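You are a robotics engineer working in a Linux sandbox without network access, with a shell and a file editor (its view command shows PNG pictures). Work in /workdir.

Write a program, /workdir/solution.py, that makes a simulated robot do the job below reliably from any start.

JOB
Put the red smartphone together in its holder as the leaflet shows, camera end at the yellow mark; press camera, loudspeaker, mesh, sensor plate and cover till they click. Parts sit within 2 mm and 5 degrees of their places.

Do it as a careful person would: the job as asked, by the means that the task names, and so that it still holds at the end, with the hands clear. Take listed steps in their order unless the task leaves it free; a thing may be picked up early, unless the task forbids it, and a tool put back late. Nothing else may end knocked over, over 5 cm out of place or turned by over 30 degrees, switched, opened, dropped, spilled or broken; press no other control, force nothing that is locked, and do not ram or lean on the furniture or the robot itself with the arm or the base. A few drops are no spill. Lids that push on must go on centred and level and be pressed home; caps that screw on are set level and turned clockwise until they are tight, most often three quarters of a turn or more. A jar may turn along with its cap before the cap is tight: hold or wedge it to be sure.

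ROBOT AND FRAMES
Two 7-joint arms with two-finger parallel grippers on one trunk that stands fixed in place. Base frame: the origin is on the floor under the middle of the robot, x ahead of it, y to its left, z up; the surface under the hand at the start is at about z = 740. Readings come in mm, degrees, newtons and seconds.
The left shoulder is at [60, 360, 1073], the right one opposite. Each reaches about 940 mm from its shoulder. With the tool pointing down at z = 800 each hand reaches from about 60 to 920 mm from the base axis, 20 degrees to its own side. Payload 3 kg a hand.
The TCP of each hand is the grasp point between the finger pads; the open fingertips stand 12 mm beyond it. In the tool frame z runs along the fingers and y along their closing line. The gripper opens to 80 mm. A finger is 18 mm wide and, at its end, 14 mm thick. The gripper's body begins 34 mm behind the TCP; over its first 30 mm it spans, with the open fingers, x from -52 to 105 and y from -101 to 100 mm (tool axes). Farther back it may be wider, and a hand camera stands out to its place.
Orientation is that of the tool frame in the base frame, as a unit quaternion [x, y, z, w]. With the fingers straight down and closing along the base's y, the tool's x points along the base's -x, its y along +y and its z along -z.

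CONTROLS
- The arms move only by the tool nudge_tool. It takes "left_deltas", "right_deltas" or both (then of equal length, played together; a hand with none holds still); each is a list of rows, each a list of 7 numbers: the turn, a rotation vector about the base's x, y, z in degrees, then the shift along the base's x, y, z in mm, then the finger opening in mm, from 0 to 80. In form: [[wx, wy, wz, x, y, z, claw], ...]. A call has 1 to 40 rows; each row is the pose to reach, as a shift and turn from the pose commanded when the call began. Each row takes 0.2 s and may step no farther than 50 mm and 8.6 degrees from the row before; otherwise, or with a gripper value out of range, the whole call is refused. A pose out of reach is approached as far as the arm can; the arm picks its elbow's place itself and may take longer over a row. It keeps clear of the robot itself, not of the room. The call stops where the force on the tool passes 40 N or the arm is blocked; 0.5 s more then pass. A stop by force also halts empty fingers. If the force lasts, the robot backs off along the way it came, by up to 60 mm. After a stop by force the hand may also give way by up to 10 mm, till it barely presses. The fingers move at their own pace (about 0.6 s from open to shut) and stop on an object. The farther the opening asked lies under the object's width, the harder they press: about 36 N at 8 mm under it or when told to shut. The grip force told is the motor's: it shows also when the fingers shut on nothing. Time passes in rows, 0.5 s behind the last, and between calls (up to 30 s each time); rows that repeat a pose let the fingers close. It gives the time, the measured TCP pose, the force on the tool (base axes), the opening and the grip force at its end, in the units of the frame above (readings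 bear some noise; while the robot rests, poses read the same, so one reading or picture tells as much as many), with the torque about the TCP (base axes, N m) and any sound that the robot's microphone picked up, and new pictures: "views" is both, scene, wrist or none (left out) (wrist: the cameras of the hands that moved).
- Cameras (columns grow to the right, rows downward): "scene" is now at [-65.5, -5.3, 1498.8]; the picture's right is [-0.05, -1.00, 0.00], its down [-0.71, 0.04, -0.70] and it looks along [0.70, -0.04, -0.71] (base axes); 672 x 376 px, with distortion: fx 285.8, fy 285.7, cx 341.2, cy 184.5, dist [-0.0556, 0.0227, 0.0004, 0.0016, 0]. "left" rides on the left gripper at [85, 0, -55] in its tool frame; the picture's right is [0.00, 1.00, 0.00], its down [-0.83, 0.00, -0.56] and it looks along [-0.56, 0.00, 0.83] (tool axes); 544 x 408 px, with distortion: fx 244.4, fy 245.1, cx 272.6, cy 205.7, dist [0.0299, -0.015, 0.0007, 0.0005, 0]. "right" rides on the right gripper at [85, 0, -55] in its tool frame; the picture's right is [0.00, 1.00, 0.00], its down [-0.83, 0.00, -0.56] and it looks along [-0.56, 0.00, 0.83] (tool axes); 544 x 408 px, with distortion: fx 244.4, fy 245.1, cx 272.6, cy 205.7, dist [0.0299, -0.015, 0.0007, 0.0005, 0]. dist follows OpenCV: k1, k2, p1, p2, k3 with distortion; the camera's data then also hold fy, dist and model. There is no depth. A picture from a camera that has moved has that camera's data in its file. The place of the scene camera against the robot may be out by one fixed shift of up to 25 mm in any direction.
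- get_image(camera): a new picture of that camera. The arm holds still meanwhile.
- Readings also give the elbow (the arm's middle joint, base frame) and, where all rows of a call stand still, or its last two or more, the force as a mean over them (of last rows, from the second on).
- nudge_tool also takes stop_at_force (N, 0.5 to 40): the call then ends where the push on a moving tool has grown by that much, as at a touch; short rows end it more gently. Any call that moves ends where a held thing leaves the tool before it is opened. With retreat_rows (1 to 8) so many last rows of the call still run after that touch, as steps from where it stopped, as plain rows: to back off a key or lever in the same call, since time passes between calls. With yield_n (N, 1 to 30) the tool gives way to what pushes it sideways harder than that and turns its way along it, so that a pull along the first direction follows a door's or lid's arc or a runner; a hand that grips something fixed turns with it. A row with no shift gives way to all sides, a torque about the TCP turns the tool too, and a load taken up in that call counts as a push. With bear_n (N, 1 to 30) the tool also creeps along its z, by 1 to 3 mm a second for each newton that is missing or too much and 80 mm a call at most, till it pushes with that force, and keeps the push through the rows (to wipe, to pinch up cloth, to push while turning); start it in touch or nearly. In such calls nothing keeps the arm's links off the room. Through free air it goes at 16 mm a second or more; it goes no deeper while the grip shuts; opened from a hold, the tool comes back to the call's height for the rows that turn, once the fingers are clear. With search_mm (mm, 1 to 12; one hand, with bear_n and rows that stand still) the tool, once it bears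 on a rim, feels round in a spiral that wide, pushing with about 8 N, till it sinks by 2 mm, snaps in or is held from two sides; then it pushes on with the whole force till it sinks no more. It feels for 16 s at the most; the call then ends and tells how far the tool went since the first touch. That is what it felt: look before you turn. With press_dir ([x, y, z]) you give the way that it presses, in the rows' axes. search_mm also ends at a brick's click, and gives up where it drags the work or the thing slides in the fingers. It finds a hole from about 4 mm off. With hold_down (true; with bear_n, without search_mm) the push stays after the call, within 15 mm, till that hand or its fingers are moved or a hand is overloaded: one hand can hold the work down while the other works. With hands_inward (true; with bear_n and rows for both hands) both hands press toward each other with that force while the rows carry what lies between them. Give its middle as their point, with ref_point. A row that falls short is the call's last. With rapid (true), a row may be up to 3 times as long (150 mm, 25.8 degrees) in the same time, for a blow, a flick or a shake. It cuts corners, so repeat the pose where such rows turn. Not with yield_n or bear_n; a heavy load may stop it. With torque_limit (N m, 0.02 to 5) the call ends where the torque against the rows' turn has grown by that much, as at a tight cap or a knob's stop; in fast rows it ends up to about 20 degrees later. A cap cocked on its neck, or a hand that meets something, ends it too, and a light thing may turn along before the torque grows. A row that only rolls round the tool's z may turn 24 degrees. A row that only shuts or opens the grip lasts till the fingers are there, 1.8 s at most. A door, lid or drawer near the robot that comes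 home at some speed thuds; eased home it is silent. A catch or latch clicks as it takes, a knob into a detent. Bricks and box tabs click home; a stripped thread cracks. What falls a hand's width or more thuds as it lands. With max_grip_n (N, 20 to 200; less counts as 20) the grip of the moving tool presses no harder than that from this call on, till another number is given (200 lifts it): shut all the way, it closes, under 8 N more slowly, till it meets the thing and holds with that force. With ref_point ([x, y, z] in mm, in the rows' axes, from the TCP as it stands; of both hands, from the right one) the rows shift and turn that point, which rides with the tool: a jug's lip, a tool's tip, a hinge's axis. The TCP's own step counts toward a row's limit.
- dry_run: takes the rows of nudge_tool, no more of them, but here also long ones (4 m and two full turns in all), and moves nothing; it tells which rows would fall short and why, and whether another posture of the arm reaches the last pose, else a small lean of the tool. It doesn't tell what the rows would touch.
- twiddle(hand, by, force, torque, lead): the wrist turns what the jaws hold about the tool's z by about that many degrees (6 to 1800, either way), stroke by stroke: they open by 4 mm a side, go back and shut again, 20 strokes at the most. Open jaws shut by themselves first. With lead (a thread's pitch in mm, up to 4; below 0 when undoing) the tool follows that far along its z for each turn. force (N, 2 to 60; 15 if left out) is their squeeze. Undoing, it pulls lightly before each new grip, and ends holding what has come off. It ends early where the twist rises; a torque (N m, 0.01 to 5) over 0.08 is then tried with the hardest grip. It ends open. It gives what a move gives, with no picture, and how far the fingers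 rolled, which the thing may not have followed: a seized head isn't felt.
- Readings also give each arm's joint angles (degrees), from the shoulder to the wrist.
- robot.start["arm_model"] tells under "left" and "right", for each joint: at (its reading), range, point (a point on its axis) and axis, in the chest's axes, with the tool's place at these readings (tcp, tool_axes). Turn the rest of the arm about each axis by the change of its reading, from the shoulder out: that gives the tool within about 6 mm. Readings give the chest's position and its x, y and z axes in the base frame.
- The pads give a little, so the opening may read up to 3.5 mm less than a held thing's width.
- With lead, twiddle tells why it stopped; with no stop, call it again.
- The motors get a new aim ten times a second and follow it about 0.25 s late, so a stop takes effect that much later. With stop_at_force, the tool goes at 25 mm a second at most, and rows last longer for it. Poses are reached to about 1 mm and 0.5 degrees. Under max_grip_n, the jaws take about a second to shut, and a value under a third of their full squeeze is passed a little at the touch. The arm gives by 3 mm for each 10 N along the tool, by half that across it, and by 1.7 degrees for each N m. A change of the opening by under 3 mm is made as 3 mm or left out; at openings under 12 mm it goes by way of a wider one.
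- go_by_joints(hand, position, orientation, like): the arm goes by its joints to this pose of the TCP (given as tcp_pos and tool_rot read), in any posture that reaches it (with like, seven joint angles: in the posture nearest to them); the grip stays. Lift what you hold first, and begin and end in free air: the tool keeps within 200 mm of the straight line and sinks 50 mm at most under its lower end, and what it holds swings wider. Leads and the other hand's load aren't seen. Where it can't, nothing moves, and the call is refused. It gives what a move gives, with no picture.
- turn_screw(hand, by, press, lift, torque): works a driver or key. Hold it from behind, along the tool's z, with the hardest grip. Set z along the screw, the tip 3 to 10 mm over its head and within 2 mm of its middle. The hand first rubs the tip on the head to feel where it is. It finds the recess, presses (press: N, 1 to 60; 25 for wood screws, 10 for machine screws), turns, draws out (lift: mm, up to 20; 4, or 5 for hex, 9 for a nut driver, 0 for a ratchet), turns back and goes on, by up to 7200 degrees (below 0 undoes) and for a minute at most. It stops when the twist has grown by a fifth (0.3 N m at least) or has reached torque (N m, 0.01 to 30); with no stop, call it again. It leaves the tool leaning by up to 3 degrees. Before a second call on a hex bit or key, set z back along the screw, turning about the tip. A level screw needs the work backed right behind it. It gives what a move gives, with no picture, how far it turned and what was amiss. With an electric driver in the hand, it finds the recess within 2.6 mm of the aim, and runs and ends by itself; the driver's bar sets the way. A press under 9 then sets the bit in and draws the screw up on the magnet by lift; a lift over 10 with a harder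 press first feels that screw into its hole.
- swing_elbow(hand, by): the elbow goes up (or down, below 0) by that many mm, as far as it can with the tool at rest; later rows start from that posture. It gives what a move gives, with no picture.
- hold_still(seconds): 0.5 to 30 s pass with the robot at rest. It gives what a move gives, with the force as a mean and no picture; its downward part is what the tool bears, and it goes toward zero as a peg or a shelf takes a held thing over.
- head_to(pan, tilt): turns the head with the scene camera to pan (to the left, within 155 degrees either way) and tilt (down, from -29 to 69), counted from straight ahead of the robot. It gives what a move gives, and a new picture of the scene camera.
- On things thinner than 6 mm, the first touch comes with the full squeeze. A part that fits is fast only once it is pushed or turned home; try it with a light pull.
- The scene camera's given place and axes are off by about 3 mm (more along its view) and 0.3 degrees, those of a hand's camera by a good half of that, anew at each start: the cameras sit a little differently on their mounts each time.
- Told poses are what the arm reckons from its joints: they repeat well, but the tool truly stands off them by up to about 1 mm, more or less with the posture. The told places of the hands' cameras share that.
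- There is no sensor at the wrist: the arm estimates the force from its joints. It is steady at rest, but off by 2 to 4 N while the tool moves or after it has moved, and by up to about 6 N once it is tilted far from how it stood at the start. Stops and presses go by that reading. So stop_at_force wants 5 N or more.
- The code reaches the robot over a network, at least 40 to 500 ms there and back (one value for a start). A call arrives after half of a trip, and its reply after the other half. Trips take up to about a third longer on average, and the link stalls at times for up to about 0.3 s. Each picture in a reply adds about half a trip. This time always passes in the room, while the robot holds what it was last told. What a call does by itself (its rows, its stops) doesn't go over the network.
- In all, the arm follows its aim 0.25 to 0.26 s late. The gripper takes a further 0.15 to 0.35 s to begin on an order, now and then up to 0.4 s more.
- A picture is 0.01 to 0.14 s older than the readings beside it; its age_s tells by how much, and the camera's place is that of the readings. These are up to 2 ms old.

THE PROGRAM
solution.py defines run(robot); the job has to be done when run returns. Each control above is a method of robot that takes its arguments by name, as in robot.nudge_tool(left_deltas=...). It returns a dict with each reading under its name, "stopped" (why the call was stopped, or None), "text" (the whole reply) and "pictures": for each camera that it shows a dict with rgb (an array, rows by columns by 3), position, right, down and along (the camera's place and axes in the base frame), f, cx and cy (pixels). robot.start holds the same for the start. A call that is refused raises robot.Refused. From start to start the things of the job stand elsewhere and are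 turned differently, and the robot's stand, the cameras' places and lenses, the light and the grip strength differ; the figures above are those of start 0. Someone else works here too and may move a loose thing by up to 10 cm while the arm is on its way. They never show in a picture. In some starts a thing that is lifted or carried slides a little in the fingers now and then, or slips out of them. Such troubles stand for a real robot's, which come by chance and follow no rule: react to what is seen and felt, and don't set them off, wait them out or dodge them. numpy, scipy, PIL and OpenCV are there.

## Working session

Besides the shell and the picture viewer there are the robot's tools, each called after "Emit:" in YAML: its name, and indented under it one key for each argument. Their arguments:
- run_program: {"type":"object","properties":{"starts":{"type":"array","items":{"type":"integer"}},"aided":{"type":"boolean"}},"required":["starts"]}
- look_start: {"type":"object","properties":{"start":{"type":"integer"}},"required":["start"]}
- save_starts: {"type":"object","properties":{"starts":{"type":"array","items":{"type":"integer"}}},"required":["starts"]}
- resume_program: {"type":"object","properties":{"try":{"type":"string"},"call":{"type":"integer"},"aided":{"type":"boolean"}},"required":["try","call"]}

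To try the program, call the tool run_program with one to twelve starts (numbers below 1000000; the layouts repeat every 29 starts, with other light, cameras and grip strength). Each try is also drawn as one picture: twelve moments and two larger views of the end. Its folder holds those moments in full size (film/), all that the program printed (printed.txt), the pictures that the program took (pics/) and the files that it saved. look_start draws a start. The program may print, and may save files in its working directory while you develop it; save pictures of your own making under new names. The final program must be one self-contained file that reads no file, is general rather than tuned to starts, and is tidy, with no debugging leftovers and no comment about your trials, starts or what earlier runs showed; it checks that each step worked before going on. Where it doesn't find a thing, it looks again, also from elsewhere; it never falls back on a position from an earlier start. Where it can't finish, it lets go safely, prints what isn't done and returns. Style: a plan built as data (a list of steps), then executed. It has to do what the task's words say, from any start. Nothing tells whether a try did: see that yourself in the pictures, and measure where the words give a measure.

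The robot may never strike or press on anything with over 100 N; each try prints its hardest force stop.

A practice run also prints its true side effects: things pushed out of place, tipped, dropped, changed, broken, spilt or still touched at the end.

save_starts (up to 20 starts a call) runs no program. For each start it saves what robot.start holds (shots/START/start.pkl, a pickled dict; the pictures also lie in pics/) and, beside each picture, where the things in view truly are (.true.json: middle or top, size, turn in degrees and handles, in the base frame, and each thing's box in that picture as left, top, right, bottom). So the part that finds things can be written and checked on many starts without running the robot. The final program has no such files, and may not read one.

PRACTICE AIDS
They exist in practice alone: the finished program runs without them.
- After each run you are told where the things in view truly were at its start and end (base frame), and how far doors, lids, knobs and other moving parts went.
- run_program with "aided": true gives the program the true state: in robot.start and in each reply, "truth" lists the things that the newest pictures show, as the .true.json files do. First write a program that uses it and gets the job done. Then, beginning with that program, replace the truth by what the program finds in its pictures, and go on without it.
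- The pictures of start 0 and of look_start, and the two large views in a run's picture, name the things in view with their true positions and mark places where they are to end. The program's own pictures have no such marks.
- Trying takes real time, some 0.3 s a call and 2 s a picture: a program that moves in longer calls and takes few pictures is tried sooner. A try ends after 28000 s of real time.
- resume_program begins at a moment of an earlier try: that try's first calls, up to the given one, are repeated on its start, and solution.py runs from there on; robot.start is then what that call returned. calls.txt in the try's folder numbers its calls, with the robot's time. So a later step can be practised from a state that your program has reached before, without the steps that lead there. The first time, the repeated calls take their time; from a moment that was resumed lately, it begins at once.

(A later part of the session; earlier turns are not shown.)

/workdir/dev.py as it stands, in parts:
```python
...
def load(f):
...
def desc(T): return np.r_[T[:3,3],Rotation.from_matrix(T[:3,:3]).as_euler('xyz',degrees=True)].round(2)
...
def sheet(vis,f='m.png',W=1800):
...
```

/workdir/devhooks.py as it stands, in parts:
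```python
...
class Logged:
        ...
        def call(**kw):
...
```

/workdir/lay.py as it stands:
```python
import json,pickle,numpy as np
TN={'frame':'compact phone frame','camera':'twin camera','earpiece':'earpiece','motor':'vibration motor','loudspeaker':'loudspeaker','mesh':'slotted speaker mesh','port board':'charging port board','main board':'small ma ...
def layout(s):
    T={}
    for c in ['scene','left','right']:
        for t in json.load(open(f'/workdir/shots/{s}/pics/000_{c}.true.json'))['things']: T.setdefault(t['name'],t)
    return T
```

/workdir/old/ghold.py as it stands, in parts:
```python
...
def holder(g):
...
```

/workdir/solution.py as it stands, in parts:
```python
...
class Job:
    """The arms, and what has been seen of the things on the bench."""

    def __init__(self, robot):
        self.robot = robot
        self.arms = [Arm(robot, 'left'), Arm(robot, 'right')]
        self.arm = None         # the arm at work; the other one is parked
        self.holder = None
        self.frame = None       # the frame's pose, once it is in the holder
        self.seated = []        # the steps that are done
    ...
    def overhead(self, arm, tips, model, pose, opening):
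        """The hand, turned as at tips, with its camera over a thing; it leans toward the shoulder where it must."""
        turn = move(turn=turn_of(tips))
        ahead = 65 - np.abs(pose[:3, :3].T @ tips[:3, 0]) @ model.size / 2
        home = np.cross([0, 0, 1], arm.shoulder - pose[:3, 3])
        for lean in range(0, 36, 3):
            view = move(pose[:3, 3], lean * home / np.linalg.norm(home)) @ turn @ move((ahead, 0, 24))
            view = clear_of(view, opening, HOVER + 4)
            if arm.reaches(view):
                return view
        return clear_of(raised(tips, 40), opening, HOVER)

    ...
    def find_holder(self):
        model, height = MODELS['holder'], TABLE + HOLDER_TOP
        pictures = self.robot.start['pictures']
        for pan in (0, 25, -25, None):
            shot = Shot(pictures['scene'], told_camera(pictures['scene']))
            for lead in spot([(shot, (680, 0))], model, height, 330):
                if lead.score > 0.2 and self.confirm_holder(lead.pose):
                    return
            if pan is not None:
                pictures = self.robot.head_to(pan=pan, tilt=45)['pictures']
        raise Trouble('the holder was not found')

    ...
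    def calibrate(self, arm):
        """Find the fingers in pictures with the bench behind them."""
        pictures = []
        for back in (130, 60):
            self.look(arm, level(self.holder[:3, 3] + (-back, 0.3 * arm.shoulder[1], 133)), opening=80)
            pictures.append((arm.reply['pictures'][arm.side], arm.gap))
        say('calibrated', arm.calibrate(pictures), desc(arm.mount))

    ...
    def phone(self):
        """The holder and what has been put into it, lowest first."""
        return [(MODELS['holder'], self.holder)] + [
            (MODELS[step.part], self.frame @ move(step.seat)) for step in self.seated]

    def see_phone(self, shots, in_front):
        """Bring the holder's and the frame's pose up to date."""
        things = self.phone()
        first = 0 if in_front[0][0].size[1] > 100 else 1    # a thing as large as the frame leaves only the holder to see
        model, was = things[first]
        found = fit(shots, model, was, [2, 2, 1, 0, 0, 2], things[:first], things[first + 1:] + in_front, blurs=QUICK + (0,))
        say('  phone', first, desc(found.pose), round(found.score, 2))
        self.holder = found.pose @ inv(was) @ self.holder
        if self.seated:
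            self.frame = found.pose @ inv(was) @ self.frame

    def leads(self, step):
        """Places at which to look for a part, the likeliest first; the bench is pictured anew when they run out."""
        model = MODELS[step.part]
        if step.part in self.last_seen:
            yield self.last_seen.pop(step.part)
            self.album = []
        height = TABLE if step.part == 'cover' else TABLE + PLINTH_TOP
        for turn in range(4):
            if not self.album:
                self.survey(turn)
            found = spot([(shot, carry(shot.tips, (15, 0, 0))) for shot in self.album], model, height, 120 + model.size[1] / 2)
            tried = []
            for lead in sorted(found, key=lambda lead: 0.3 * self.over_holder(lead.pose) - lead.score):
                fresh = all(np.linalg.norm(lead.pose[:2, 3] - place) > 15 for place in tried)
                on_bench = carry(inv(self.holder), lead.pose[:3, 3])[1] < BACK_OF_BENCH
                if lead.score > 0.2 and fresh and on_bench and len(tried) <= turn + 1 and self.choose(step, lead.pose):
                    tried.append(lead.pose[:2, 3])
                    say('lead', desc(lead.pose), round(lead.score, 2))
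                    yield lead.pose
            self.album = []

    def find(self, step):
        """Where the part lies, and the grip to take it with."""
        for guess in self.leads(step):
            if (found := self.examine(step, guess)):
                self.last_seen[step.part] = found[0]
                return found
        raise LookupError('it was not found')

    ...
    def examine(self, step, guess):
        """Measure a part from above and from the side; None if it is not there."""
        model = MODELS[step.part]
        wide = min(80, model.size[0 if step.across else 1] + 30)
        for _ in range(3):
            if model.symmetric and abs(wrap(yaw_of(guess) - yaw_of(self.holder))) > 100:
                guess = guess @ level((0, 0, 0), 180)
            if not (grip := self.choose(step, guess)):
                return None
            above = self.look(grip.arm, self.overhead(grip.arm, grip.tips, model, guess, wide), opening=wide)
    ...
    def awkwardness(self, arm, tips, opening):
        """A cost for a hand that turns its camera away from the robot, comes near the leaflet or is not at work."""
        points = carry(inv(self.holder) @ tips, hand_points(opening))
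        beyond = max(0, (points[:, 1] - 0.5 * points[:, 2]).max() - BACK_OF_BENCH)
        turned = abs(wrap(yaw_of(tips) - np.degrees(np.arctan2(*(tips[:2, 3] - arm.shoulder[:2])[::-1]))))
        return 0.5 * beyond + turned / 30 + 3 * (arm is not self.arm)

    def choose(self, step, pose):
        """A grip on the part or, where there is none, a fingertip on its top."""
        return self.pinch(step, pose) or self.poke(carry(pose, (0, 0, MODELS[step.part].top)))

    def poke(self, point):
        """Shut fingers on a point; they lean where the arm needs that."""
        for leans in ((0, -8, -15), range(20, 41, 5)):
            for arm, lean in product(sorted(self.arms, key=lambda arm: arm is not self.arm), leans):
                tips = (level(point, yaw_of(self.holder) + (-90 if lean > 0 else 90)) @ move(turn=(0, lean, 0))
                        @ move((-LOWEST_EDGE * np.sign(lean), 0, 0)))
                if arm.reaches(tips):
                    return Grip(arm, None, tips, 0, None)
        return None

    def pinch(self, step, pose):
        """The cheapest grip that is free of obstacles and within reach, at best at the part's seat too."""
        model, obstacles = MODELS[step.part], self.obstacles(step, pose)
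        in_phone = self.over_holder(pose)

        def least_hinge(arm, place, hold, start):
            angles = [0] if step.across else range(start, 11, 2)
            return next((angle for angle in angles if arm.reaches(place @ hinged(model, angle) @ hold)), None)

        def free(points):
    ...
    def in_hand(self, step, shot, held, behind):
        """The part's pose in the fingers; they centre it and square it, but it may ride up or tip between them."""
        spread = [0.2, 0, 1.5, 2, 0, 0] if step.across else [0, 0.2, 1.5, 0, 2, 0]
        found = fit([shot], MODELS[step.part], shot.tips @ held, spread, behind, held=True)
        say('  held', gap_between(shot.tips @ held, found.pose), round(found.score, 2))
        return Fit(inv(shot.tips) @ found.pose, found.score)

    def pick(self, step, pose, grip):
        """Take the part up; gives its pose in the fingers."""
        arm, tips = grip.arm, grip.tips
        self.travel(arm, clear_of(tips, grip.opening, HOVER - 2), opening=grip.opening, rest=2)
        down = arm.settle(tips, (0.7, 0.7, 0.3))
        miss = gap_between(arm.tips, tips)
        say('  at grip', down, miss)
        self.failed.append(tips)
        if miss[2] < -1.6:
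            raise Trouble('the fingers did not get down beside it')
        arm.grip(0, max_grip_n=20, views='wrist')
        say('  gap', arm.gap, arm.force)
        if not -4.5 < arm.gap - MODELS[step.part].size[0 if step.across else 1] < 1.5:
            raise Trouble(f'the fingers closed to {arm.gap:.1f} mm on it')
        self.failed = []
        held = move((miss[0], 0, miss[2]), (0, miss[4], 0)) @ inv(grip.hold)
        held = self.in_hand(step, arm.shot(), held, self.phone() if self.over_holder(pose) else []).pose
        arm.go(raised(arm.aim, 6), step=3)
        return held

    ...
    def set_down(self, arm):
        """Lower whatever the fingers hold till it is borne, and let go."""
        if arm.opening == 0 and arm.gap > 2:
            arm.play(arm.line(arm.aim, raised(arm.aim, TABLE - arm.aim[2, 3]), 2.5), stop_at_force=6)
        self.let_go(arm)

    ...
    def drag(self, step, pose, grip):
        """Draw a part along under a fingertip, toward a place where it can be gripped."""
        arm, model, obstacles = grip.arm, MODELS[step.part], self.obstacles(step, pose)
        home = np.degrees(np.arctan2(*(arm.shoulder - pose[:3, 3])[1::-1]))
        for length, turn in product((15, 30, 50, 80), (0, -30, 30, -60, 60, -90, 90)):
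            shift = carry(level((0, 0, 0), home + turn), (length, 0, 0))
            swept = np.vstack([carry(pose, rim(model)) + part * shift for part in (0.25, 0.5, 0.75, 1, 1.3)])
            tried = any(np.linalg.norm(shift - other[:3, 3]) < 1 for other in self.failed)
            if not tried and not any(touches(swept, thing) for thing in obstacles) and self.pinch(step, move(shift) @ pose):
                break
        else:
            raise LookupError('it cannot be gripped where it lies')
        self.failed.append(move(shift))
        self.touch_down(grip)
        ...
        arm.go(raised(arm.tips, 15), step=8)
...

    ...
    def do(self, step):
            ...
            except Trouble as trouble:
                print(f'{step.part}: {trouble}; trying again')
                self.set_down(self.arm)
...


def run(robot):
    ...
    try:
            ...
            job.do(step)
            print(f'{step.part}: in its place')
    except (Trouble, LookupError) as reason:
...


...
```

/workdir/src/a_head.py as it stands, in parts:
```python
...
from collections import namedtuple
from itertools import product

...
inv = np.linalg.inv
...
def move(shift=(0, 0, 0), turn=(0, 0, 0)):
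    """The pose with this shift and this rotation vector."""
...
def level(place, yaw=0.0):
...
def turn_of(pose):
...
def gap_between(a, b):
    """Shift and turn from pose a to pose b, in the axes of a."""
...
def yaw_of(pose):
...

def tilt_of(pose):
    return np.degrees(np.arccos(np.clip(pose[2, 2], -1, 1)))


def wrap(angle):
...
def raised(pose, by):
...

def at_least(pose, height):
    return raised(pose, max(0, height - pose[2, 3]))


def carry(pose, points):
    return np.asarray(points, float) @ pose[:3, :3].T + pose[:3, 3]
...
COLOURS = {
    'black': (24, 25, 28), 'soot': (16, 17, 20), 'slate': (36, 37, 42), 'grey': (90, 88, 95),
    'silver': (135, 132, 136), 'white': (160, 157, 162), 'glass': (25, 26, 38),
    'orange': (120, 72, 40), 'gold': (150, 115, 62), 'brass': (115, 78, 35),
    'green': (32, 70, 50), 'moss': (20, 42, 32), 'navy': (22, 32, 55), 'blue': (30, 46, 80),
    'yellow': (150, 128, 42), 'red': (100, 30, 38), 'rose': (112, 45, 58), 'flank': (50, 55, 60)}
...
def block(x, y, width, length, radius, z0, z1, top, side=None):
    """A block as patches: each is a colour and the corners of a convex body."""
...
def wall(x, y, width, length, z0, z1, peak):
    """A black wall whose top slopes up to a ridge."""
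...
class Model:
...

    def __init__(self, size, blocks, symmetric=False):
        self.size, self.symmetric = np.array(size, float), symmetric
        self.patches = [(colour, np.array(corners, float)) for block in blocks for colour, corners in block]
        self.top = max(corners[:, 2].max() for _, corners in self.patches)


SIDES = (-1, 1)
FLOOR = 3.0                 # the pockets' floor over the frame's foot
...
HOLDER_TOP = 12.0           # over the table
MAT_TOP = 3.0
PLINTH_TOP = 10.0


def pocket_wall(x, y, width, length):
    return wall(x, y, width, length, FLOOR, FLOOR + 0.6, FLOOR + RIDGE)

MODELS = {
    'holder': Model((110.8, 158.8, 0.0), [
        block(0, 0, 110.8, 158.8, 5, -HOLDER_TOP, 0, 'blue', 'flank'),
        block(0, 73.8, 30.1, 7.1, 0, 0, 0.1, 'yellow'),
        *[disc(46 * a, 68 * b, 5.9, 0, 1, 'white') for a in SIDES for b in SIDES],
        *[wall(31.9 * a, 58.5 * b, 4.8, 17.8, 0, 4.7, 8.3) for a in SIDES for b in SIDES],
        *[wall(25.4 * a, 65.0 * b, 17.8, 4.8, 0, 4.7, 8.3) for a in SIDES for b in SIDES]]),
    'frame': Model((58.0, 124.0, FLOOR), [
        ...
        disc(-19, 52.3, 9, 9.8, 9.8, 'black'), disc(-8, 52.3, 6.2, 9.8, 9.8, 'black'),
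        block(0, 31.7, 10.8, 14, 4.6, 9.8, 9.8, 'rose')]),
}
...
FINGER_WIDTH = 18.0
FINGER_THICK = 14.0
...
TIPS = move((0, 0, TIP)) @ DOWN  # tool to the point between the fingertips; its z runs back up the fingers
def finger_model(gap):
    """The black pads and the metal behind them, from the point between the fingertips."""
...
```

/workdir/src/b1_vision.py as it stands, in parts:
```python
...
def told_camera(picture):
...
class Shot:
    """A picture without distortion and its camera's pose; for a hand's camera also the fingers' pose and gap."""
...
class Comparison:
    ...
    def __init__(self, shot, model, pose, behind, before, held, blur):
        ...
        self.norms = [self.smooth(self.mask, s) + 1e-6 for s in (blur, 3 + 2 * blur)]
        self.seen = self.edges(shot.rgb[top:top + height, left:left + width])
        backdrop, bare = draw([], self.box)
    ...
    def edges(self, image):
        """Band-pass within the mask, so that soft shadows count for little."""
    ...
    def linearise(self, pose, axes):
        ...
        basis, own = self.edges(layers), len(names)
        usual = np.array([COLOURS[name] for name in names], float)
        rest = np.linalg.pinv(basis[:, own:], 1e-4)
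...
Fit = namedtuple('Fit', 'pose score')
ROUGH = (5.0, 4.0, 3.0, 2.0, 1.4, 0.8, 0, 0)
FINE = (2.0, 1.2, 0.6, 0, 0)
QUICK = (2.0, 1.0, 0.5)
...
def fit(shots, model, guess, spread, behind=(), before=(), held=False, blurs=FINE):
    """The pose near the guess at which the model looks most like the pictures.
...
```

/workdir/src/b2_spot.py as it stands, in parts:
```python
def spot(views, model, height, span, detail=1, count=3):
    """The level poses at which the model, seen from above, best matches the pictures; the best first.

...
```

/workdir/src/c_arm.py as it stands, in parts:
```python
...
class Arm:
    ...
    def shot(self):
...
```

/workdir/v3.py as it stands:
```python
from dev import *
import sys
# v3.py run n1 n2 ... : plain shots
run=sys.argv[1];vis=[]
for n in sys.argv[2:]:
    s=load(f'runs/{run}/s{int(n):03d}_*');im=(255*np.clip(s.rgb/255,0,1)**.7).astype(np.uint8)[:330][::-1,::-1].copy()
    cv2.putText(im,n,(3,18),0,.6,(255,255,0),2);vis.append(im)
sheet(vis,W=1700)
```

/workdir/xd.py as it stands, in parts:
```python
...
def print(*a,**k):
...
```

Emit:
resume_program:
  try: "016_start13"
  call: 164
  aided: true

```text
start 13: the program ran to its end; ended at 341 s after 4 calls; force stops 0; side effects: none; picture: runs/018_start13/film.png
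truly, at the start (base frame, mm): compact phone frame middle [716.0, 292.0, 752.0], turned -89.0 degrees; earpiece middle [651.0, -158.0, 752.0], turned -85.0 degrees; vibration motor middle [601.0, -160.0, 752.0], turned -91.0 degrees; charging port board middle [703.0, -157.0, 752.0], turned -91.0 degrees; small main board middle [809.0, -154.0, 752.0], turned -86.0 degrees; compact battery middle [790.0, -72.0, 753.0], turned -90.0 degrees; twin camera middle [716.0, -75.0, 753.0], turned -92.0 degrees; loudspeaker middle [660.0, -76.0, 752.0], turned -85.0 degrees; slotted speaker mesh middle [604.0, -78.0, 751.0], turned -88.0 degrees; fingerprint sensor plate middle [755.0, -155.0, 750.0], turned -90.0 degrees; compact back cover middle [783.0, 171.0, 747.0], turned -80.0 degrees; new small screen middle [640.0, -270.0, 752.0], turned -90.0 degrees; parts mat middle [728.0, -270.0, 745.0], turned -90.0 degrees; parts mat middle [702.0, -117.0, 745.0], turned -88.0 degrees; keypad middle [712.0, -405.0, 762.0], turned -90.0 degrees; front cover middle [738.0, -405.0, 760.0], turned -90.0 degrees
truly, at the end (base frame, mm): compact phone frame middle [748.0, 70.0, 754.0], turned -90.0 degrees; earpiece middle [800.0, 63.0, 758.0], turned -90.0 degrees; vibration motor middle [800.0, 50.0, 758.0], turned -91.0 degrees; charging port board middle [698.0, 84.0, 757.0], turned -91.0 degrees; small main board middle [780.0, 70.0, 757.0], turned -90.0 degrees; compact battery middle [790.0, -72.0, 753.0], turned -90.0 degrees; twin camera middle [800.0, 84.0, 759.0], turned -90.0 degrees; loudspeaker middle [698.0, 57.0, 758.0], turned -90.0 degrees; slotted speaker mesh middle [694.0, 57.0, 761.0], turned -90.0 degrees; fingerprint sensor plate middle [755.0,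 -155.0, 750.0], turned -90.0 degrees; compact back cover middle [783.0, 171.0, 747.0], turned -80.0 degrees; parts mat middle [715.0, 248.0, 745.0], turned -91.0 degrees; parts mat middle [702.0, -117.0, 745.0], turned -88.0 degrees; leaflet middle [1049.0, 97.0, 873.0], turned -87.0 degrees; parts mat middle [728.0, -270.0, 745.0], turned -90.0 degrees; new small screen middle [640.0, -270.0, 752.0], turned -90.0 degrees
[775.5, 69.9, 771.6] 47.0 18.3 [0.1, -1.3, 1.0]
[775.0, 70.6, 770.3] 53.9 11.7 [0.1, -2.1, -0.7]
[775.1, 70.6, 770.5] 53.9 11.7 [0.1, -2.6, -0.7]
[775.1, 70.5, 770.4] 53.9 12.4 [0.3, -1.7, -0.8]
{'name': 'compact phone frame', 'centre': [748.0, 70.0, 755.0], 'size': [58.0, 124.0, 5.0], 'yaw': -90.0, 'tilt': 0, 'foot_top_z': [752.0, 758.0]}
{'name': 'small main board', 'centre': [779.0, 70.0, 758.0], 'size': [48.0, 22.0, 4.0], 'yaw': -90.0, 'tilt': 0, 'foot_top_z': [756.0, 760.0]}
[775.1, 70.6, 770.4] 61.8 0.0 [0.2, -1.3, -0.2]
```

```bash
cd /workdir && cat > st.py <<'E'
import sys,re,glob,collections
D=collections.defaultdict(list)
for pat in sys.argv[1:]:
  for f in sorted(glob.glob(f'runs/{pat}*/trace.txt')):
    part=None;n=collections.Counter();placed=False
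    for l in open(f):
        if '=====' in l: part=l.split('=====')[1].split('real')[0].strip();placed=False
        w=l.split()
        if len(w)<2: continue
        if w[1]=='placed': placed=True
        if w[1] in('above','both','held','lead'):
            sc=float(l.split(']')[-1].split()[0]);D[part,w[1]+('*' if placed else '')].append(sc)
parts=list(dict.fromkeys(k[0] for k in D))
for p in parts:
    print(p.ljust(13),' | '.join(k+' '+' '.join(f'{int(v*100)}' for v in sorted(D[p,k])[:4]) for k in('lead','above','both','held','above*','both*')))
E
python st.py 014 016
```

```text
frame         lead 44 50 56 62 | above 63 77 78 79 | both 73 76 76 78 | held 62 64 65 67 | above* 74 80 82 84 | both* 76 81 82 83
camera        lead 68 69 71 71 | above 79 81 81 83 | both 71 75 80 81 | held 47 64 67 69 | above* 81 85 87 87 | both* 71 81 82 83
earpiece      lead 63 77 81 84 | above 73 75 76 79 | both 74 78 79 84 | held 54 65 65 67 | above* 83 83 86 87 | both* 79 82 83 88
motor         lead 87 89 91 91 | above 0 53 66 67 | both 50 66 68 73 | held 40 42 45 48 | above* 71 71 77 77 | both* 54 60 60 74
loudspeaker   lead 82 83 84 89 | above 68 71 75 76 | both 73 75 76 77 | held 43 44 64 66 | above* 56 60 69 77 | both* 62 69 74 78
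mesh          lead 53 64 66 68 | above 0 0 81 88 | both 73 76 78 79 | held -100 -84 -2 18 | above* 72 83 88 88 | both* 62 79 81 83
port board    lead 67 74 84 86 | above 67 69 73 75 | both 70 72 73 74 | held 27 28 56 62 | above* 63 71 73 73 | both* 49 64 72 74
main board    lead 43 43 52 69 | above 45 56 71 | both 50 61 69 | held 33 36 42 46 | above* -7 -6 -4 0 | both* 53 66
sensor plate  lead 80 86 | above 79 86 | both 83 85 | held 69 73 74 75 | above* 82 85 | both* 80 85
battery       lead 71 72 | above 41 61 | both 47 61 | held 28 33 42 45 | above* 30 34 | both* 30 33
cover         lead 69 70 76 79 | above 0 15 22 23 | both 22 22 34 42 | held 14 18 25 34 | above* -5 0 0 0 | both* 0 66
```

```bash
cd /workdir && grep -A14 '===== mesh' runs/016_start{2,13,28}/trace.txt | grep 'lead\|above\|held\|\[s' | cut -c1-170 | head -30; python v3.py 016_start2 52 54 55 83 84 66
```

```text
runs/016_start2/trace.txt-#115 lead [ 692.5  -140.18  750.      0.      0.    100.  ] 0.68
runs/016_start2/trace.txt-#116    [s049] ([633.0, -144.0, 751.0], -88.0, 0, [750.0, 753.0])
runs/016_start2/trace.txt-#116   above right [ -3.    0.    1.2   0.    0.  180. ] 19.8 0 [ 692.5  -140.18  750.      0.      0.    -80.  ] 0
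runs/016_start2/trace.txt-#116 lead [ 631.   -145.38  750.      0.      0.     90.  ] 0.64
runs/016_start2/trace.txt-#117    [s050] ([633.0, -144.0, 751.0], -88.0, 0, [750.0, 753.0])
runs/016_start2/trace.txt-#117   above right [ -3.    0.    1.2   0.    0.  180. ] 19.8 0 [ 633.05 -143.26  750.      0.      0.     92.39] 0.88
runs/016_start2/trace.txt-#118    [s051] ([633.0, -144.0, 751.0], -88.0, 0, [750.0, 753.0])
runs/016_start2/trace.txt-#122    [s052] ([633.0, -144.0, 752.0], -88.0, 0, [750.0, 753.0])
runs/016_start13/trace.txt-#110 lead [603.5  -77.78 750.     0.     0.    90.  ] 0.71
runs/016_start13/trace.txt-#111    [s049] ([604.0, -78.0, 751.0], -88.0, 0, [750.0, 753.0])
runs/016_start13/trace.txt-#111   above left [-3.   0.   1.2  0.   0.   0. ] 19.8 0 [603.33 -77.47 750.     0.     0.    91.59] 0.88
runs/016_start13/trace.txt-#112    [s050] ([604.0, -78.0, 751.0], -88.0, 0, [750.0, 753.0])
runs/016_start13/trace.txt-#116    [s051] ([604.0, -78.0, 751.0], -88.0, 0, [750.0, 753.0])
runs/016_start13/trace.txt-#116   held [ 0.02 -0.28  0.15  0.    1.26 -0.  ] 0.26
runs/016_start13/trace.txt-#118    [s052] ([694.0, -1.0, 785.0], -89.0, 1, [783.0, 786.0])
runs/016_start13/trace.txt-#119    [s053] ([694.0, 56.0, 768.0], -90.0, 1, [766.0, 770.0])
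runs/016_start28/trace.txt-#106 lead [ 715.76 -105.86  750.      0.      0.    130.  ] 0.69
runs/016_start28/trace.txt-#107    [s048] ([671.0, -147.0, 751.0], -48.0, 0, [750.0, 753.0])
runs/016_start28/trace.txt-#107   above right [-3.   0.   1.2  0.   0.   0. ] 19.8 0 [ 715.76 -105.86  750.      0.      0.    -50.  ] 0
runs/016_start28/trace.txt-#107 lead [ 672.03 -148.84  750.      0.      0.    130.  ] 0.53
runs/016_start28/trace.txt-#108    [s049] ([671.0, -147.0, 751.0], -48.0, 0, [750.0, 753.0])
runs/016_start28/trace.txt-#108   above right [-3.   0.   1.2  0.   0.   0. ] 19.8 0 [ 671.07 -146.39  750.      0.      0.    132.33] 0.81
runs/016_start28/trace.txt-#109    [s050] ([671.0, -147.0, 751.0], -48.0, 0, [750.0, 753.0])
runs/016_start28/trace.txt-#113    [s051] ([671.0, -147.0, 754.0], -49.0, 14, [750.0, 758.0])
```

View /workdir/m.png

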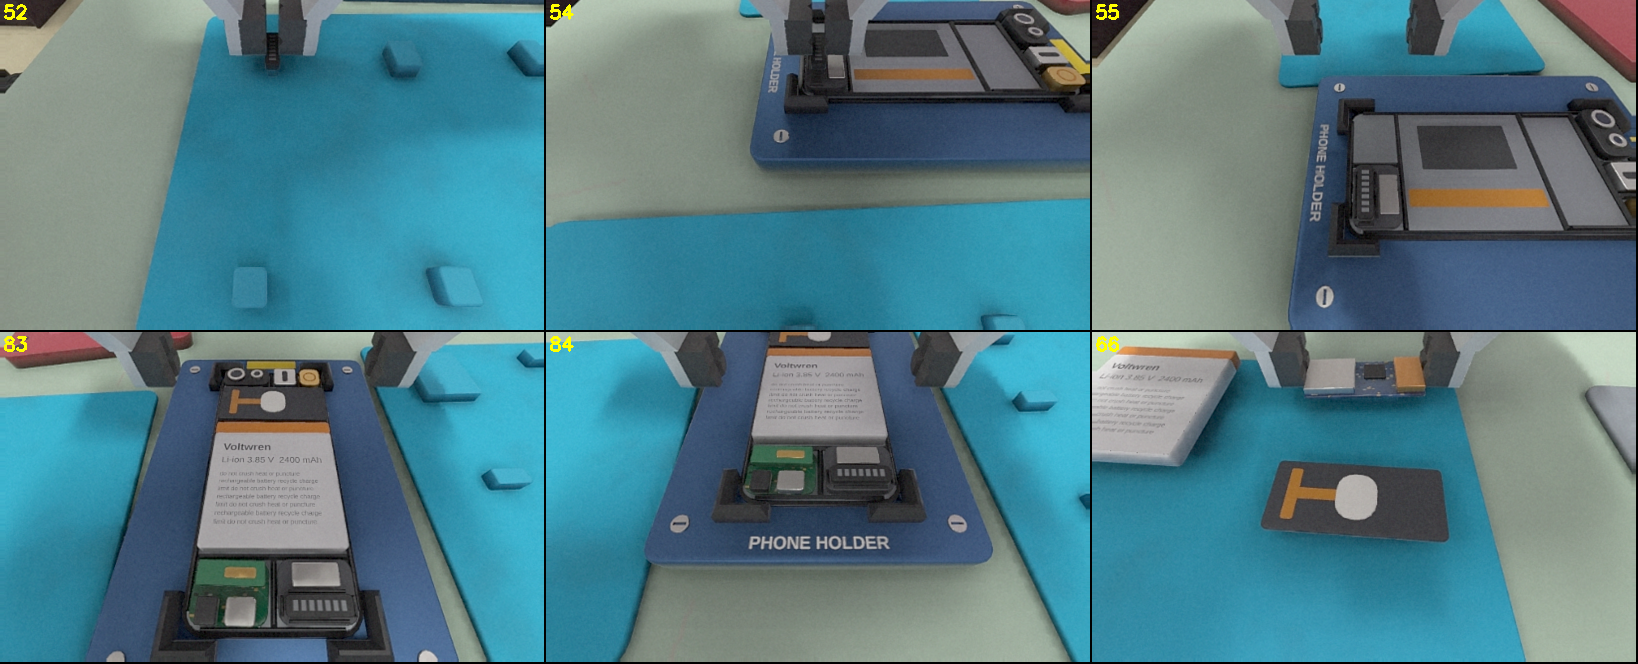

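```bash
cd /workdir && sed -n '/===== mesh/,/===== port/p' runs/016_start28/trace.txt | tail -22 | cut -c1-150;  sed -n '/===== mesh/,/===== port/p' runs/016_start2/trace.txt | grep held; cat > v4.py <<'E'
from dev import *
vis=[]
for run,ns in (('016_start28',(51,52,53)),('016_start2',(52,53,54)),('016_start13',(51,52,53))):
  for n in ns:
    s=load(f'runs/{run}/s{n:03d}_*');im=(255*np.clip(s.rgb[235:335,232:312]*1.6/255,0,1)**.6).astype(np.uint8)[::-1,::-1]
    vis.append(cv2.resize(im,None,fx=2.4,fy=2.4,interpolation=cv2.INTER_CUBIC))
sheet(vis)
E
python v4.py
```

```text
#109   both [ 671.52 -146.09  749.9    11.34   -0.45  -47.64] 0.73 lift 0.65
#109   SITS? [ 84.91 -72.31  -9.65  11.33  -0.7   -2.55] lift 0.65
#112   at grip True [ 0.26  0.24 -0.13 -0.04  0.27 -0.32]
#113   gap 5.1 [-0.7  1.1 -1.8]
#113    [s051] ([671.0, -147.0, 754.0], -49.0, 14, [750.0, 758.0])
#113   held [ 0.    0.23  0.43  0.   -3.32 -0.  ] -1.0
#115    [s052] ([705.0, -77.0, 783.0], -45.0, 7, [781.0, 786.0])
#115   phone 1 [691.1   12.73 752.51   0.     0.   -45.11] 0.8
#116    [s053] ([663.0, -35.0, 770.0], -45.0, 7, [768.0, 773.0])
#116   held [ 0.01 -0.08 -0.19  0.   -4.54 -0.  ] -0.84
#116   phone 1 [691.05  12.69 752.55   0.     0.   -45.12] 0.79
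#120   placed True [ 0.29 -0.04  0.63  0.02 -0.13  0.21] [0.1 1.3 0.9]
#123    [s054] ([662.0, -35.0, 762.0], -45.0, 0, [760.0, 763.0])
#123   phone 1 [691.2   12.7  752.58   0.     0.   -45.11] 0.78
#123   above right [-3.   0.   1.2  0.   0.   0. ] 10.8 0 [662.79 -35.16 759.55   0.     0.   -45.71] 0.72
#124    [s055] ([662.0, -35.0, 762.0], -45.0, 0, [760.0, 763.0])
#124   phone 1 [691.17  12.72 752.54   0.     0.   -45.16] 0.77
#124   both [663.11 -34.54 760.41  14.13  -0.7  -45.46] 0.62 lift 0.83
#124   SITS? [ 0.02  0.53  0.87 14.13 -0.73 -0.21] lift 0.83
#127   pressed 22 True [ 1.37 -0.42 -0.54 -0.34 -0.23 -0.11] [-6.9 -4.8 23.4]
!! mesh: in its place
#129 ===== port board real 136
#122   held [-0.06  0.07 -0.2   0.   -1.89 -0.  ] 0.31
#125   held [-0.05  0.1  -0.06  0.    0.36  0.  ] 0.2
```

View /workdir/m.png

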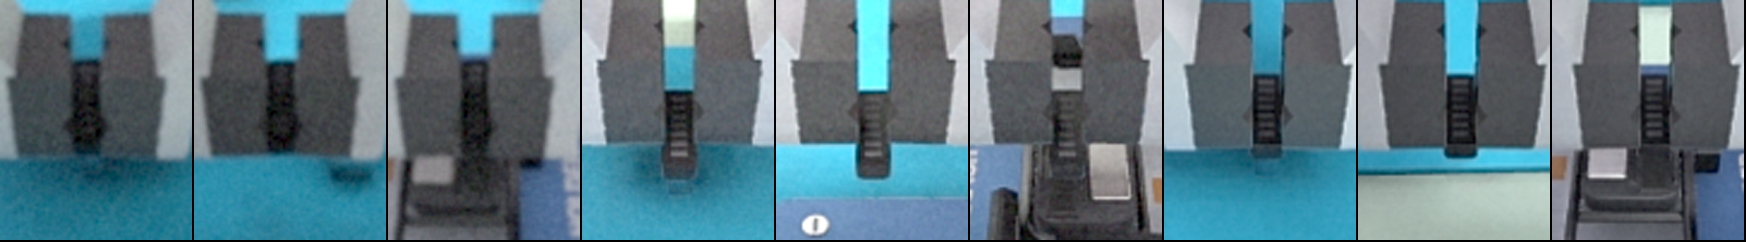

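```bash
cd /workdir && python - <<'E'
def sub(p,pairs):
    s=open(p).read()
    for a,b in pairs:
        assert s.count(a)==1,(p,a,s.count(a))
        s=s.replace(a,b)
    open(p,'w').write(s)
sub('src/a_head.py',[
("from itertools import product","from functools import cache\nfrom itertools import product"),
('''def tilt_of(pose):''','''def heading(vector):
    return np.degrees(np.arctan2(vector[1], vector[0]))


def tilt_of(pose):'''),
('''    def __init__(self, size, blocks, symmetric=False):
        self.size, self.symmetric = np.array(size, float), symmetric
''','''    def __init__(self, size, blocks, symmetric=False, glossy=False):
        self.size, self.symmetric = np.array(size, float), symmetric
        self.tint = np.eye(3, dtype=np.float32) - 0.27 * glossy    # takes most of the brightness out of a colour
'''),
("block(0, 31.7, 10.8, 14, 4.6, 9.8, 9.8, 'rose')]),","block(0, 31.7, 10.8, 14, 4.6, 9.8, 9.8, 'rose')], glossy=True),"),
])
sub('src/b1_vision.py',[
("self.edges(shot.rgb[top:top + height, left:left + width])","self.edges(shot.rgb[top:top + height, left:left + width] @ model.tint)"),
("usual = np.array([COLOURS[name] for name in names], float)","usual = np.array([COLOURS[name] for name in names], float) @ self.model.tint"),
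])
E
cat > t9.py <<'E'
from dev import *
M=MODELS['cover'];H=level((747.4,-30,752),-90)
cases=[('016_start2',85,(873.5,94.5,740),12.4),('016_start2',86,(873.5,94.5,740),12.4),('016_start2',87,(860,97.6,740),12),('016_start2',96,(860,97.6,740),12),('016_start2',108,(613,-73,740),180),('016_start2',109,(613,-73,740),180),('016_start2',113,(748,-29,753.6),-90)]
for k in (0,.2,.27,.31):
    M.tint=np.eye(3,dtype=np.float32)-np.float32(k)
    for run,n,p,y in cases:
        s=load(f'runs/{run}/s{n:03d}_*');out=[]
        for flip in(0,180):
            f=fit([s],M,level(np.add(p,(2,-2,0)),y+3+flip),[3,3,4,6,6,8],[(MODELS['holder'],H)],blurs=ROUGH);out.append(f)
        print(k,n,desc(out[0].pose),round(out[0].score,2),round(out[1].score,2))
E
python t9.py
```

```text
0 85 [873.56  94.74 738.64  -0.04  -0.3   12.47] 0.32 0.16
0 86 [874.37  95.32 740.3   -2.    -0.03  14.1 ] 0.15 0.08
0 87 [860.23  96.24 737.97   0.1   -0.9   11.69] 0.33 0.28
0 96 [860.01  97.96 738.93  -0.61   0.38  11.85] 0.57 0.37
0 108 [613.09 -73.02 741.19   1.3    1.22 179.91] 0.35 0.25
0 109 [613.12 -73.29 740.9    1.21   1.61 179.83] 0.34 0.24
0 113 [748.7  -29.4  757.73  -0.42  -8.63 -89.96] 0.48 0.37
0.2 85 [873.59  94.7  738.89   0.09  -0.36  12.44] 0.6 0.45
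0.2 86 [873.89  94.65 739.57  -0.41   0.05  12.85] 0.36 0.27
0.2 87 [860.2   96.46 738.02   0.18  -1.05  11.75] 0.41 0.33
0.2 96 [860.05  97.92 739.03  -0.5    0.1   11.85] 0.74 0.59
0.2 108 [ 613.33  -72.57  740.32    0.51    1.65 -179.81] 0.49 0.42
0.2 109 [ 613.47  -72.54  739.69    0.14    2.25 -179.8 ] 0.42 0.34
0.2 113 [748.7  -29.39 757.63  -0.29  -8.61 -90.01] 0.49 0.38
0.27 85 [873.6   94.7  739.     0.11  -0.39  12.43] 0.77 0.63
0.27 86 [873.77  94.49 739.39  -0.05  -0.02  12.58] 0.62 0.49
0.27 87 [860.21  96.47 738.02   0.22  -1.2   11.78] 0.51 0.4
0.27 96 [860.07  97.9  739.09  -0.45  -0.01  11.86] 0.83 0.69
0.27 108 [ 613.52  -72.28  739.75    0.06    1.53 -179.66] 0.54 0.51
0.27 109 [ 613.59  -72.33  739.32   -0.13    1.85 -179.73] 0.5 0.42
0.27 113 [748.61 -29.39 757.64  -0.22  -8.54 -90.02] 0.53 0.41
0.31 85 [873.6   94.7  739.03   0.11  -0.39  12.43] 0.84 0.7
0.31 86 [873.75  94.46 739.36   0.01  -0.03  12.53] 0.76 0.61
0.31 87 [860.22  96.45 738.02   0.25  -1.25  11.79] 0.54 0.45
0.31 96 [860.08  97.9  739.11  -0.43  -0.03  11.86] 0.87 0.73
0.31 108 [ 613.54  -72.24  739.67   -0.01    1.43 -179.64] 0.57 0.54
0.31 109 [ 613.61  -72.28  739.23   -0.18    1.7  -179.72] 0.52 0.45
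0.31 113 [748.48 -29.39 757.66  -0.15  -8.48 -90.04] 0.54 0.43
```

```bash
cd /workdir && cat > src/c_arm.py <<'E'


# ---------------------------------------------------------------- arms

TABLE = 740.0
HOVER = TABLE + 27          # the hand and its load pass over everything at this height
TRAVEL = TABLE + 33
ROW_SHIFT, ROW_TURN = 45.0, 8.0     # the longest step of one row
CARRY_SHIFT = 25.0
WRIST_BACK, WRIST_SIDE = 219.0, 88.0    # the wrist, from the fingertips
STRETCH = 712.0                         # the wrist's reach from the shoulder
YAW_RANGE = {'left': (-200, 110), 'right': (-110, 200)}  # from the direction in which the arm points
ELBOW_ROOM = 240.0          # round the parked hand


class Trouble(Exception):
    """A try that has to be begun again."""


def lean_and_yaw(tips):
    """The fingers' lean from upright, as a rotation vector in the hand's own axes, and their yaw."""
    axis = np.cross(tips[2, :3], [0, 0, 1])
    lean = axis / (np.linalg.norm(axis) + 1e-12) * tilt_of(tips)
    return lean, yaw_of(tips @ move(turn=-lean))


def hand_points(opening, inner=0):
    """Points on the fingers, which shut by inner mm each, and on the underside of the gripper's body."""
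    fingers = product(np.linspace(-9, 9, 5), np.linspace(-inner, FINGER_THICK, 6), (0, 12), SIDES)
    body = product((-105, -50, 0, 52), range(-100, 101, 25), [46])
    return np.array([[x, a * (opening / 2 + y), z] for x, y, z, a in fingers] + list(body))


class Arm:
    """One arm, steered by the pose of the point between its fingertips."""

    def __init__(self, robot, side):
        self.robot, self.side = robot, side
        start = robot.start
        self.shoulder = (np.array(start['chest position'])
                         + np.array(start['arm_model'][side]['point'][1]) @ np.array(start['chest axes']))
        self.rest = level((520, self.shoulder[1], TABLE + 240))
        self.note(start)
        self.aim, self.opening = self.tips, 80.0     # as last commanded
        self.load = np.zeros((0, 3))                 # points on the part in the fingers
        self.mount = inv(self.tips) @ told_camera(start['pictures'][side])

    def note(self, reply):
        def reading(name):
            return np.array(reply[f'{self.side}_{name}'], float)

        tool = move(reading('tcp_pos'), Rotation.from_quat(reading('tool_rot')).as_rotvec(degrees=True))
        self.reply, self.tips = reply, tool @ TIPS
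        self.gap, self.squeeze = float(reading('grip_width')), float(reading('finger_force'))

    def wrist_yaw(self, tips):
        """The yaw of this pose as the wrist would count it, and how far that is inside the wrist's range."""
        low, high = heading(carry(tips, (0, 0, WRIST_BACK)) - self.shoulder) + np.array(YAW_RANGE[self.side])
        middle = (low + high) / 2
        offset = wrap(lean_and_yaw(tips)[1] - middle)
        return middle + offset, high - middle - abs(offset)

    def overreach(self, tips):
        shoulder = carry(inv(tips), self.shoulder)
        return np.hypot(shoulder[2] - WRIST_BACK, np.hypot(*shoulder[:2]) - WRIST_SIDE) - STRETCH

    def reaches(self, tips):
        apart = np.linalg.norm(tips[:2, 3] - self.rest[:2, 3] * (1, -1)) > ELBOW_ROOM
        return apart and self.overreach(tips) <= 0 and self.wrist_yaw(tips)[1] >= 0

    def drawn_in(self, tips):
        """The pose, moved toward the shoulder if it is out of reach."""
        home = (self.shoulder - tips[:3, 3]) * (1, 1, 0)
        return move(1.1 * max(0, self.overreach(tips)) * home / np.linalg.norm(home)) @ tips

    def clear(self, tips, opening, height):
        """The pose, raised if need be till the hand and its load are above the height."""
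        lowest = carry(tips, np.vstack([hand_points(opening), self.load]))[:, 2].min()
        return raised(tips, max(0, height - lowest))

    def line(self, start, end, step=ROW_SHIFT):
        """Poses from start to end, the wrist turning the way that it can."""
        a, b = (np.r_[pose[:3, 3], lean_and_yaw(pose)[0], self.wrist_yaw(pose)[0]] for pose in (start, end))
        shift, turn = np.linalg.norm(b[:3] - a[:3]), np.linalg.norm(b[3:6] - a[3:6]) + abs(b[6] - a[6])
        step = min(step, CARRY_SHIFT) if len(self.load) else step
        count = int(np.ceil(max(shift / step + turn / 20, turn / ROW_TURN, 1)))
        poses = [level(p[:3], p[6]) @ move(turn=p[3:6]) for p in np.linspace(a, b, count + 1)[1:]]
        return poses if turn < 10 else [self.drawn_in(pose) for pose in poses]

    def play(self, poses, opening=None, **options):
        """Run through the poses; ends early where the robot stops the call."""
        self.opening = self.opening if opening is None else float(np.clip(opening, 0, 80))
        while poses:
            now, rows = self.aim @ inv(TIPS), []
            for self.aim in poses[:40]:
                tool = self.aim @ inv(TIPS)
                rows.append([*turn_of(tool @ inv(now)), *(tool[:3, 3] - now[:3, 3]), self.opening])
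                if np.linalg.norm(rows[-1][:3]) > 150:
                    break
            poses = poses[len(rows):]
            self.note(self.robot.nudge_tool(**{f'{self.side}_deltas': np.round(rows, 3).tolist()},
                                            **{k: v for k, v in options.items() if k != 'views' or not poses}))
            # The robot does not tell its commanded pose; the arm scatters round it by half a millimetre.
            miss = gap_between(self.aim, self.tips)
            lost = self.reply['stopped'] or np.abs(miss[:3]).max() > 2 or np.abs(miss[3:]).max() > 0.8
            self.aim = self.tips if lost else self.aim @ move(0.25 * miss[:3])
            if self.reply['stopped'] or np.abs(miss).max() > 4:
                break
            poses = poses and self.line(self.aim, poses[0])[:-1] + poses
        return self.reply

    def go(self, *stations, opening=None, step=ROW_SHIFT, rest=0, **options):
        """Move through free air, from station to station."""
        for _ in range(3):
            poses = [self.aim]
            for station in stations:
                if np.abs(gap_between(poses[-1], station)).max() > 0.8:
                    poses += self.line(poses[-1], station, step) + [station]
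            self.play(poses[1:-1] + [stations[-1]] * (1 + rest), opening, **options)
            if self.reply['stopped']:
                raise Trouble(f"the {self.side} arm stopped ({self.reply['stopped'].split(';')[0]})")
            miss = np.abs(gap_between(self.tips, stations[-1])).max()
            if miss < 2:
                return
            if miss > 20:
                break
            stations = stations[-1:]
        raise Trouble(f'the {self.side} arm fell short')

    def grip(self, opening, **options):
        self.play([self.aim] * 5, opening, **options)

    def settle(self, target, tolerance):
        """Come down onto the target till the arm happens to stop close to it; False if the hand is held up."""
        poses = self.line(self.aim, target, 3.0)
        for slack in np.linspace(1, 2, 10):
            self.play(poses + [target], stop_at_force=12)
            miss = gap_between(target, self.tips)[:3]
            if self.reply['stopped'] or miss[2] > 1.1:
                return False
            if (np.abs(miss) < slack * np.array(tolerance)).all():
                break
            poses = [raised(target, 2.5), target]
        return True

    def shot(self):
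        pictures = self.reply.get('pictures') or {}
        if self.side not in pictures:
            pictures = self.robot.get_image(camera=self.side)['pictures']
        return Shot(pictures[self.side], self.tips @ self.mount, self.tips, self.gap)

    def calibrate(self, pictures):
        """Shift the camera on its mount till the open fingers appear where they are."""
        for blurs in (ROUGH, FINE):
            shots = [Shot(picture, self.mount, np.eye(4), gap) for picture, gap in pictures]
            seen = fit(shots, finger_model(pictures[0][1]), np.eye(4), [20, 20, 20, 0, 0, 0], held=True, blurs=blurs)
            self.mount = inv(seen.pose) @ self.mount
        return seen.score
E
cat > src/d_plan.py <<'E'


# ---------------------------------------------------------------- the plan

# seat: the part's place on the frame (the frame's own is in the holder).
# across: the fingers take it by its sides, else by its ends.
# offset: how far off its middle they take it, to clear its neighbours and the holder's brackets.
# height: the fingertips over its foot.  hinge: how far its far edge is tipped up as it is set in.
Step = namedtuple('Step', 'part seat across offset height hinge clicks')
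PLAN = [
    Step('frame', (0, 0, 0), True, 0, 0.4, 0, False),
    Step('camera', (-13.7, 52.3, FLOOR), False, 6.7, 2.0, 0, True),
    Step('earpiece', (6.8, 52.3, FLOOR), False, 0, 2.2, 0, False),
    Step('motor', (20.5, 52.3, FLOOR), False, 1.8, 2.8, 7, False),
    Step('loudspeaker', (13.7, -49.6, FLOOR), False, -6.7, 1.8, 0, True),
    Step('mesh', (13.7, -53.75, FLOOR + 4), False, -3, 1.2, 0, True),
    Step('port board', (-13.4, -49.6, FLOOR), False, 6, 1.8, 0, False),
    Step('main board', (0, 32.1, FLOOR), True, 0, 1.6, 0, False),
    Step('sensor plate', (0, 32.1, FLOOR + 3.6), True, 0, -0.8, 0, True),
    Step('battery', (0, -9.7, FLOOR), True, 0, 2.5, 0, False),
    Step('cover', (0, 0, 1.6), True, 0, 4.2, 0, True),
]
LOOSE_UNDER_COVER = ('earpiece', 'motor', 'port board', 'battery')

LOWEST_EDGE = 8.3           # of a leaning finger, from its middle
LEANS = range(-15, 31, 5)   # about the closing line; below 0 the camera goes down
SWINGS = (0, -10, 10, -20, 20)
BRACKETS_BEGIN = 39.0       # fingers farther than this from the frame's middle meet the holder's brackets
BACK_OF_BENCH = 170.0       # behind the holder's middle, where the leaflet leans
DETOUR = 100.0              # the cost of laying a part down to take it again
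TRIES = 10

# hold: the fingertips' pose on the part.  swing: how far the closing fingers turn the part.
# direct: the part can be put into its seat like this.
Way = namedtuple('Way', 'cost hold across width swing direct')
# tips: the fingertips' pose as the part is taken.  way: None for a fingertip on its top.
# hinge: None if the part cannot go to its seat in this grip.
Grip = namedtuple('Grip', 'arm tips opening way hinge')
Obstacle = namedtuple('Obstacle', 'pose size top')


@cache
def ways_to_hold(step):
    """The ways of taking a part between the fingers, the best first."""
    ways = []
    for across in (True, False):
        width, length = MODELS[step.part].size[[0, 1] if across else [1, 0]]
        planned, long = across == step.across, length > 70
        offsets = np.array([-5, -4, -2, 0, 2, 4, 5]) * (length - 28) / 10 if long else {0, step.offset * planned}
        for flip, lean, offset, swing in product((0, 180), LEANS, offsets if width < 70 else (), SWINGS):
            height = step.height + LOWEST_EDGE * abs(np.sin(np.radians(lean)))
            upright = level((0, offset, height), flip + 90) if across else level((offset, 0, height), flip)
            direct = planned and (abs(offset) < BRACKETS_BEGIN if long else offset == step.offset)
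            cost = abs(lean) + 0.2 * abs(offset - step.offset) + 3 * abs(swing) + DETOUR * (not direct)
            ways.append(Way(cost, upright @ move(turn=(0, lean, 0)), across, width, swing, direct))
    return sorted(ways, key=lambda way: way.cost)


def swung(way):
    """A part turned about the upright through the fingertips."""
    pivot = move(way.hold[:3, 3])
    return pivot @ level((0, 0, 0), way.swing) @ inv(pivot)


def hinged(model, angle):
    """A part tipped about its near edge."""
    edge = move((0, model.size[1] / 2, 0))
    return inv(edge) @ move(turn=(angle, 0, 0)) @ edge


def underside(model):
    width, length = model.size[:2] / 2
    return np.array(list(product(np.linspace(-width, width, 7), np.linspace(-length, length, 13), [model.foot])))


def clearance(points, obstacles):
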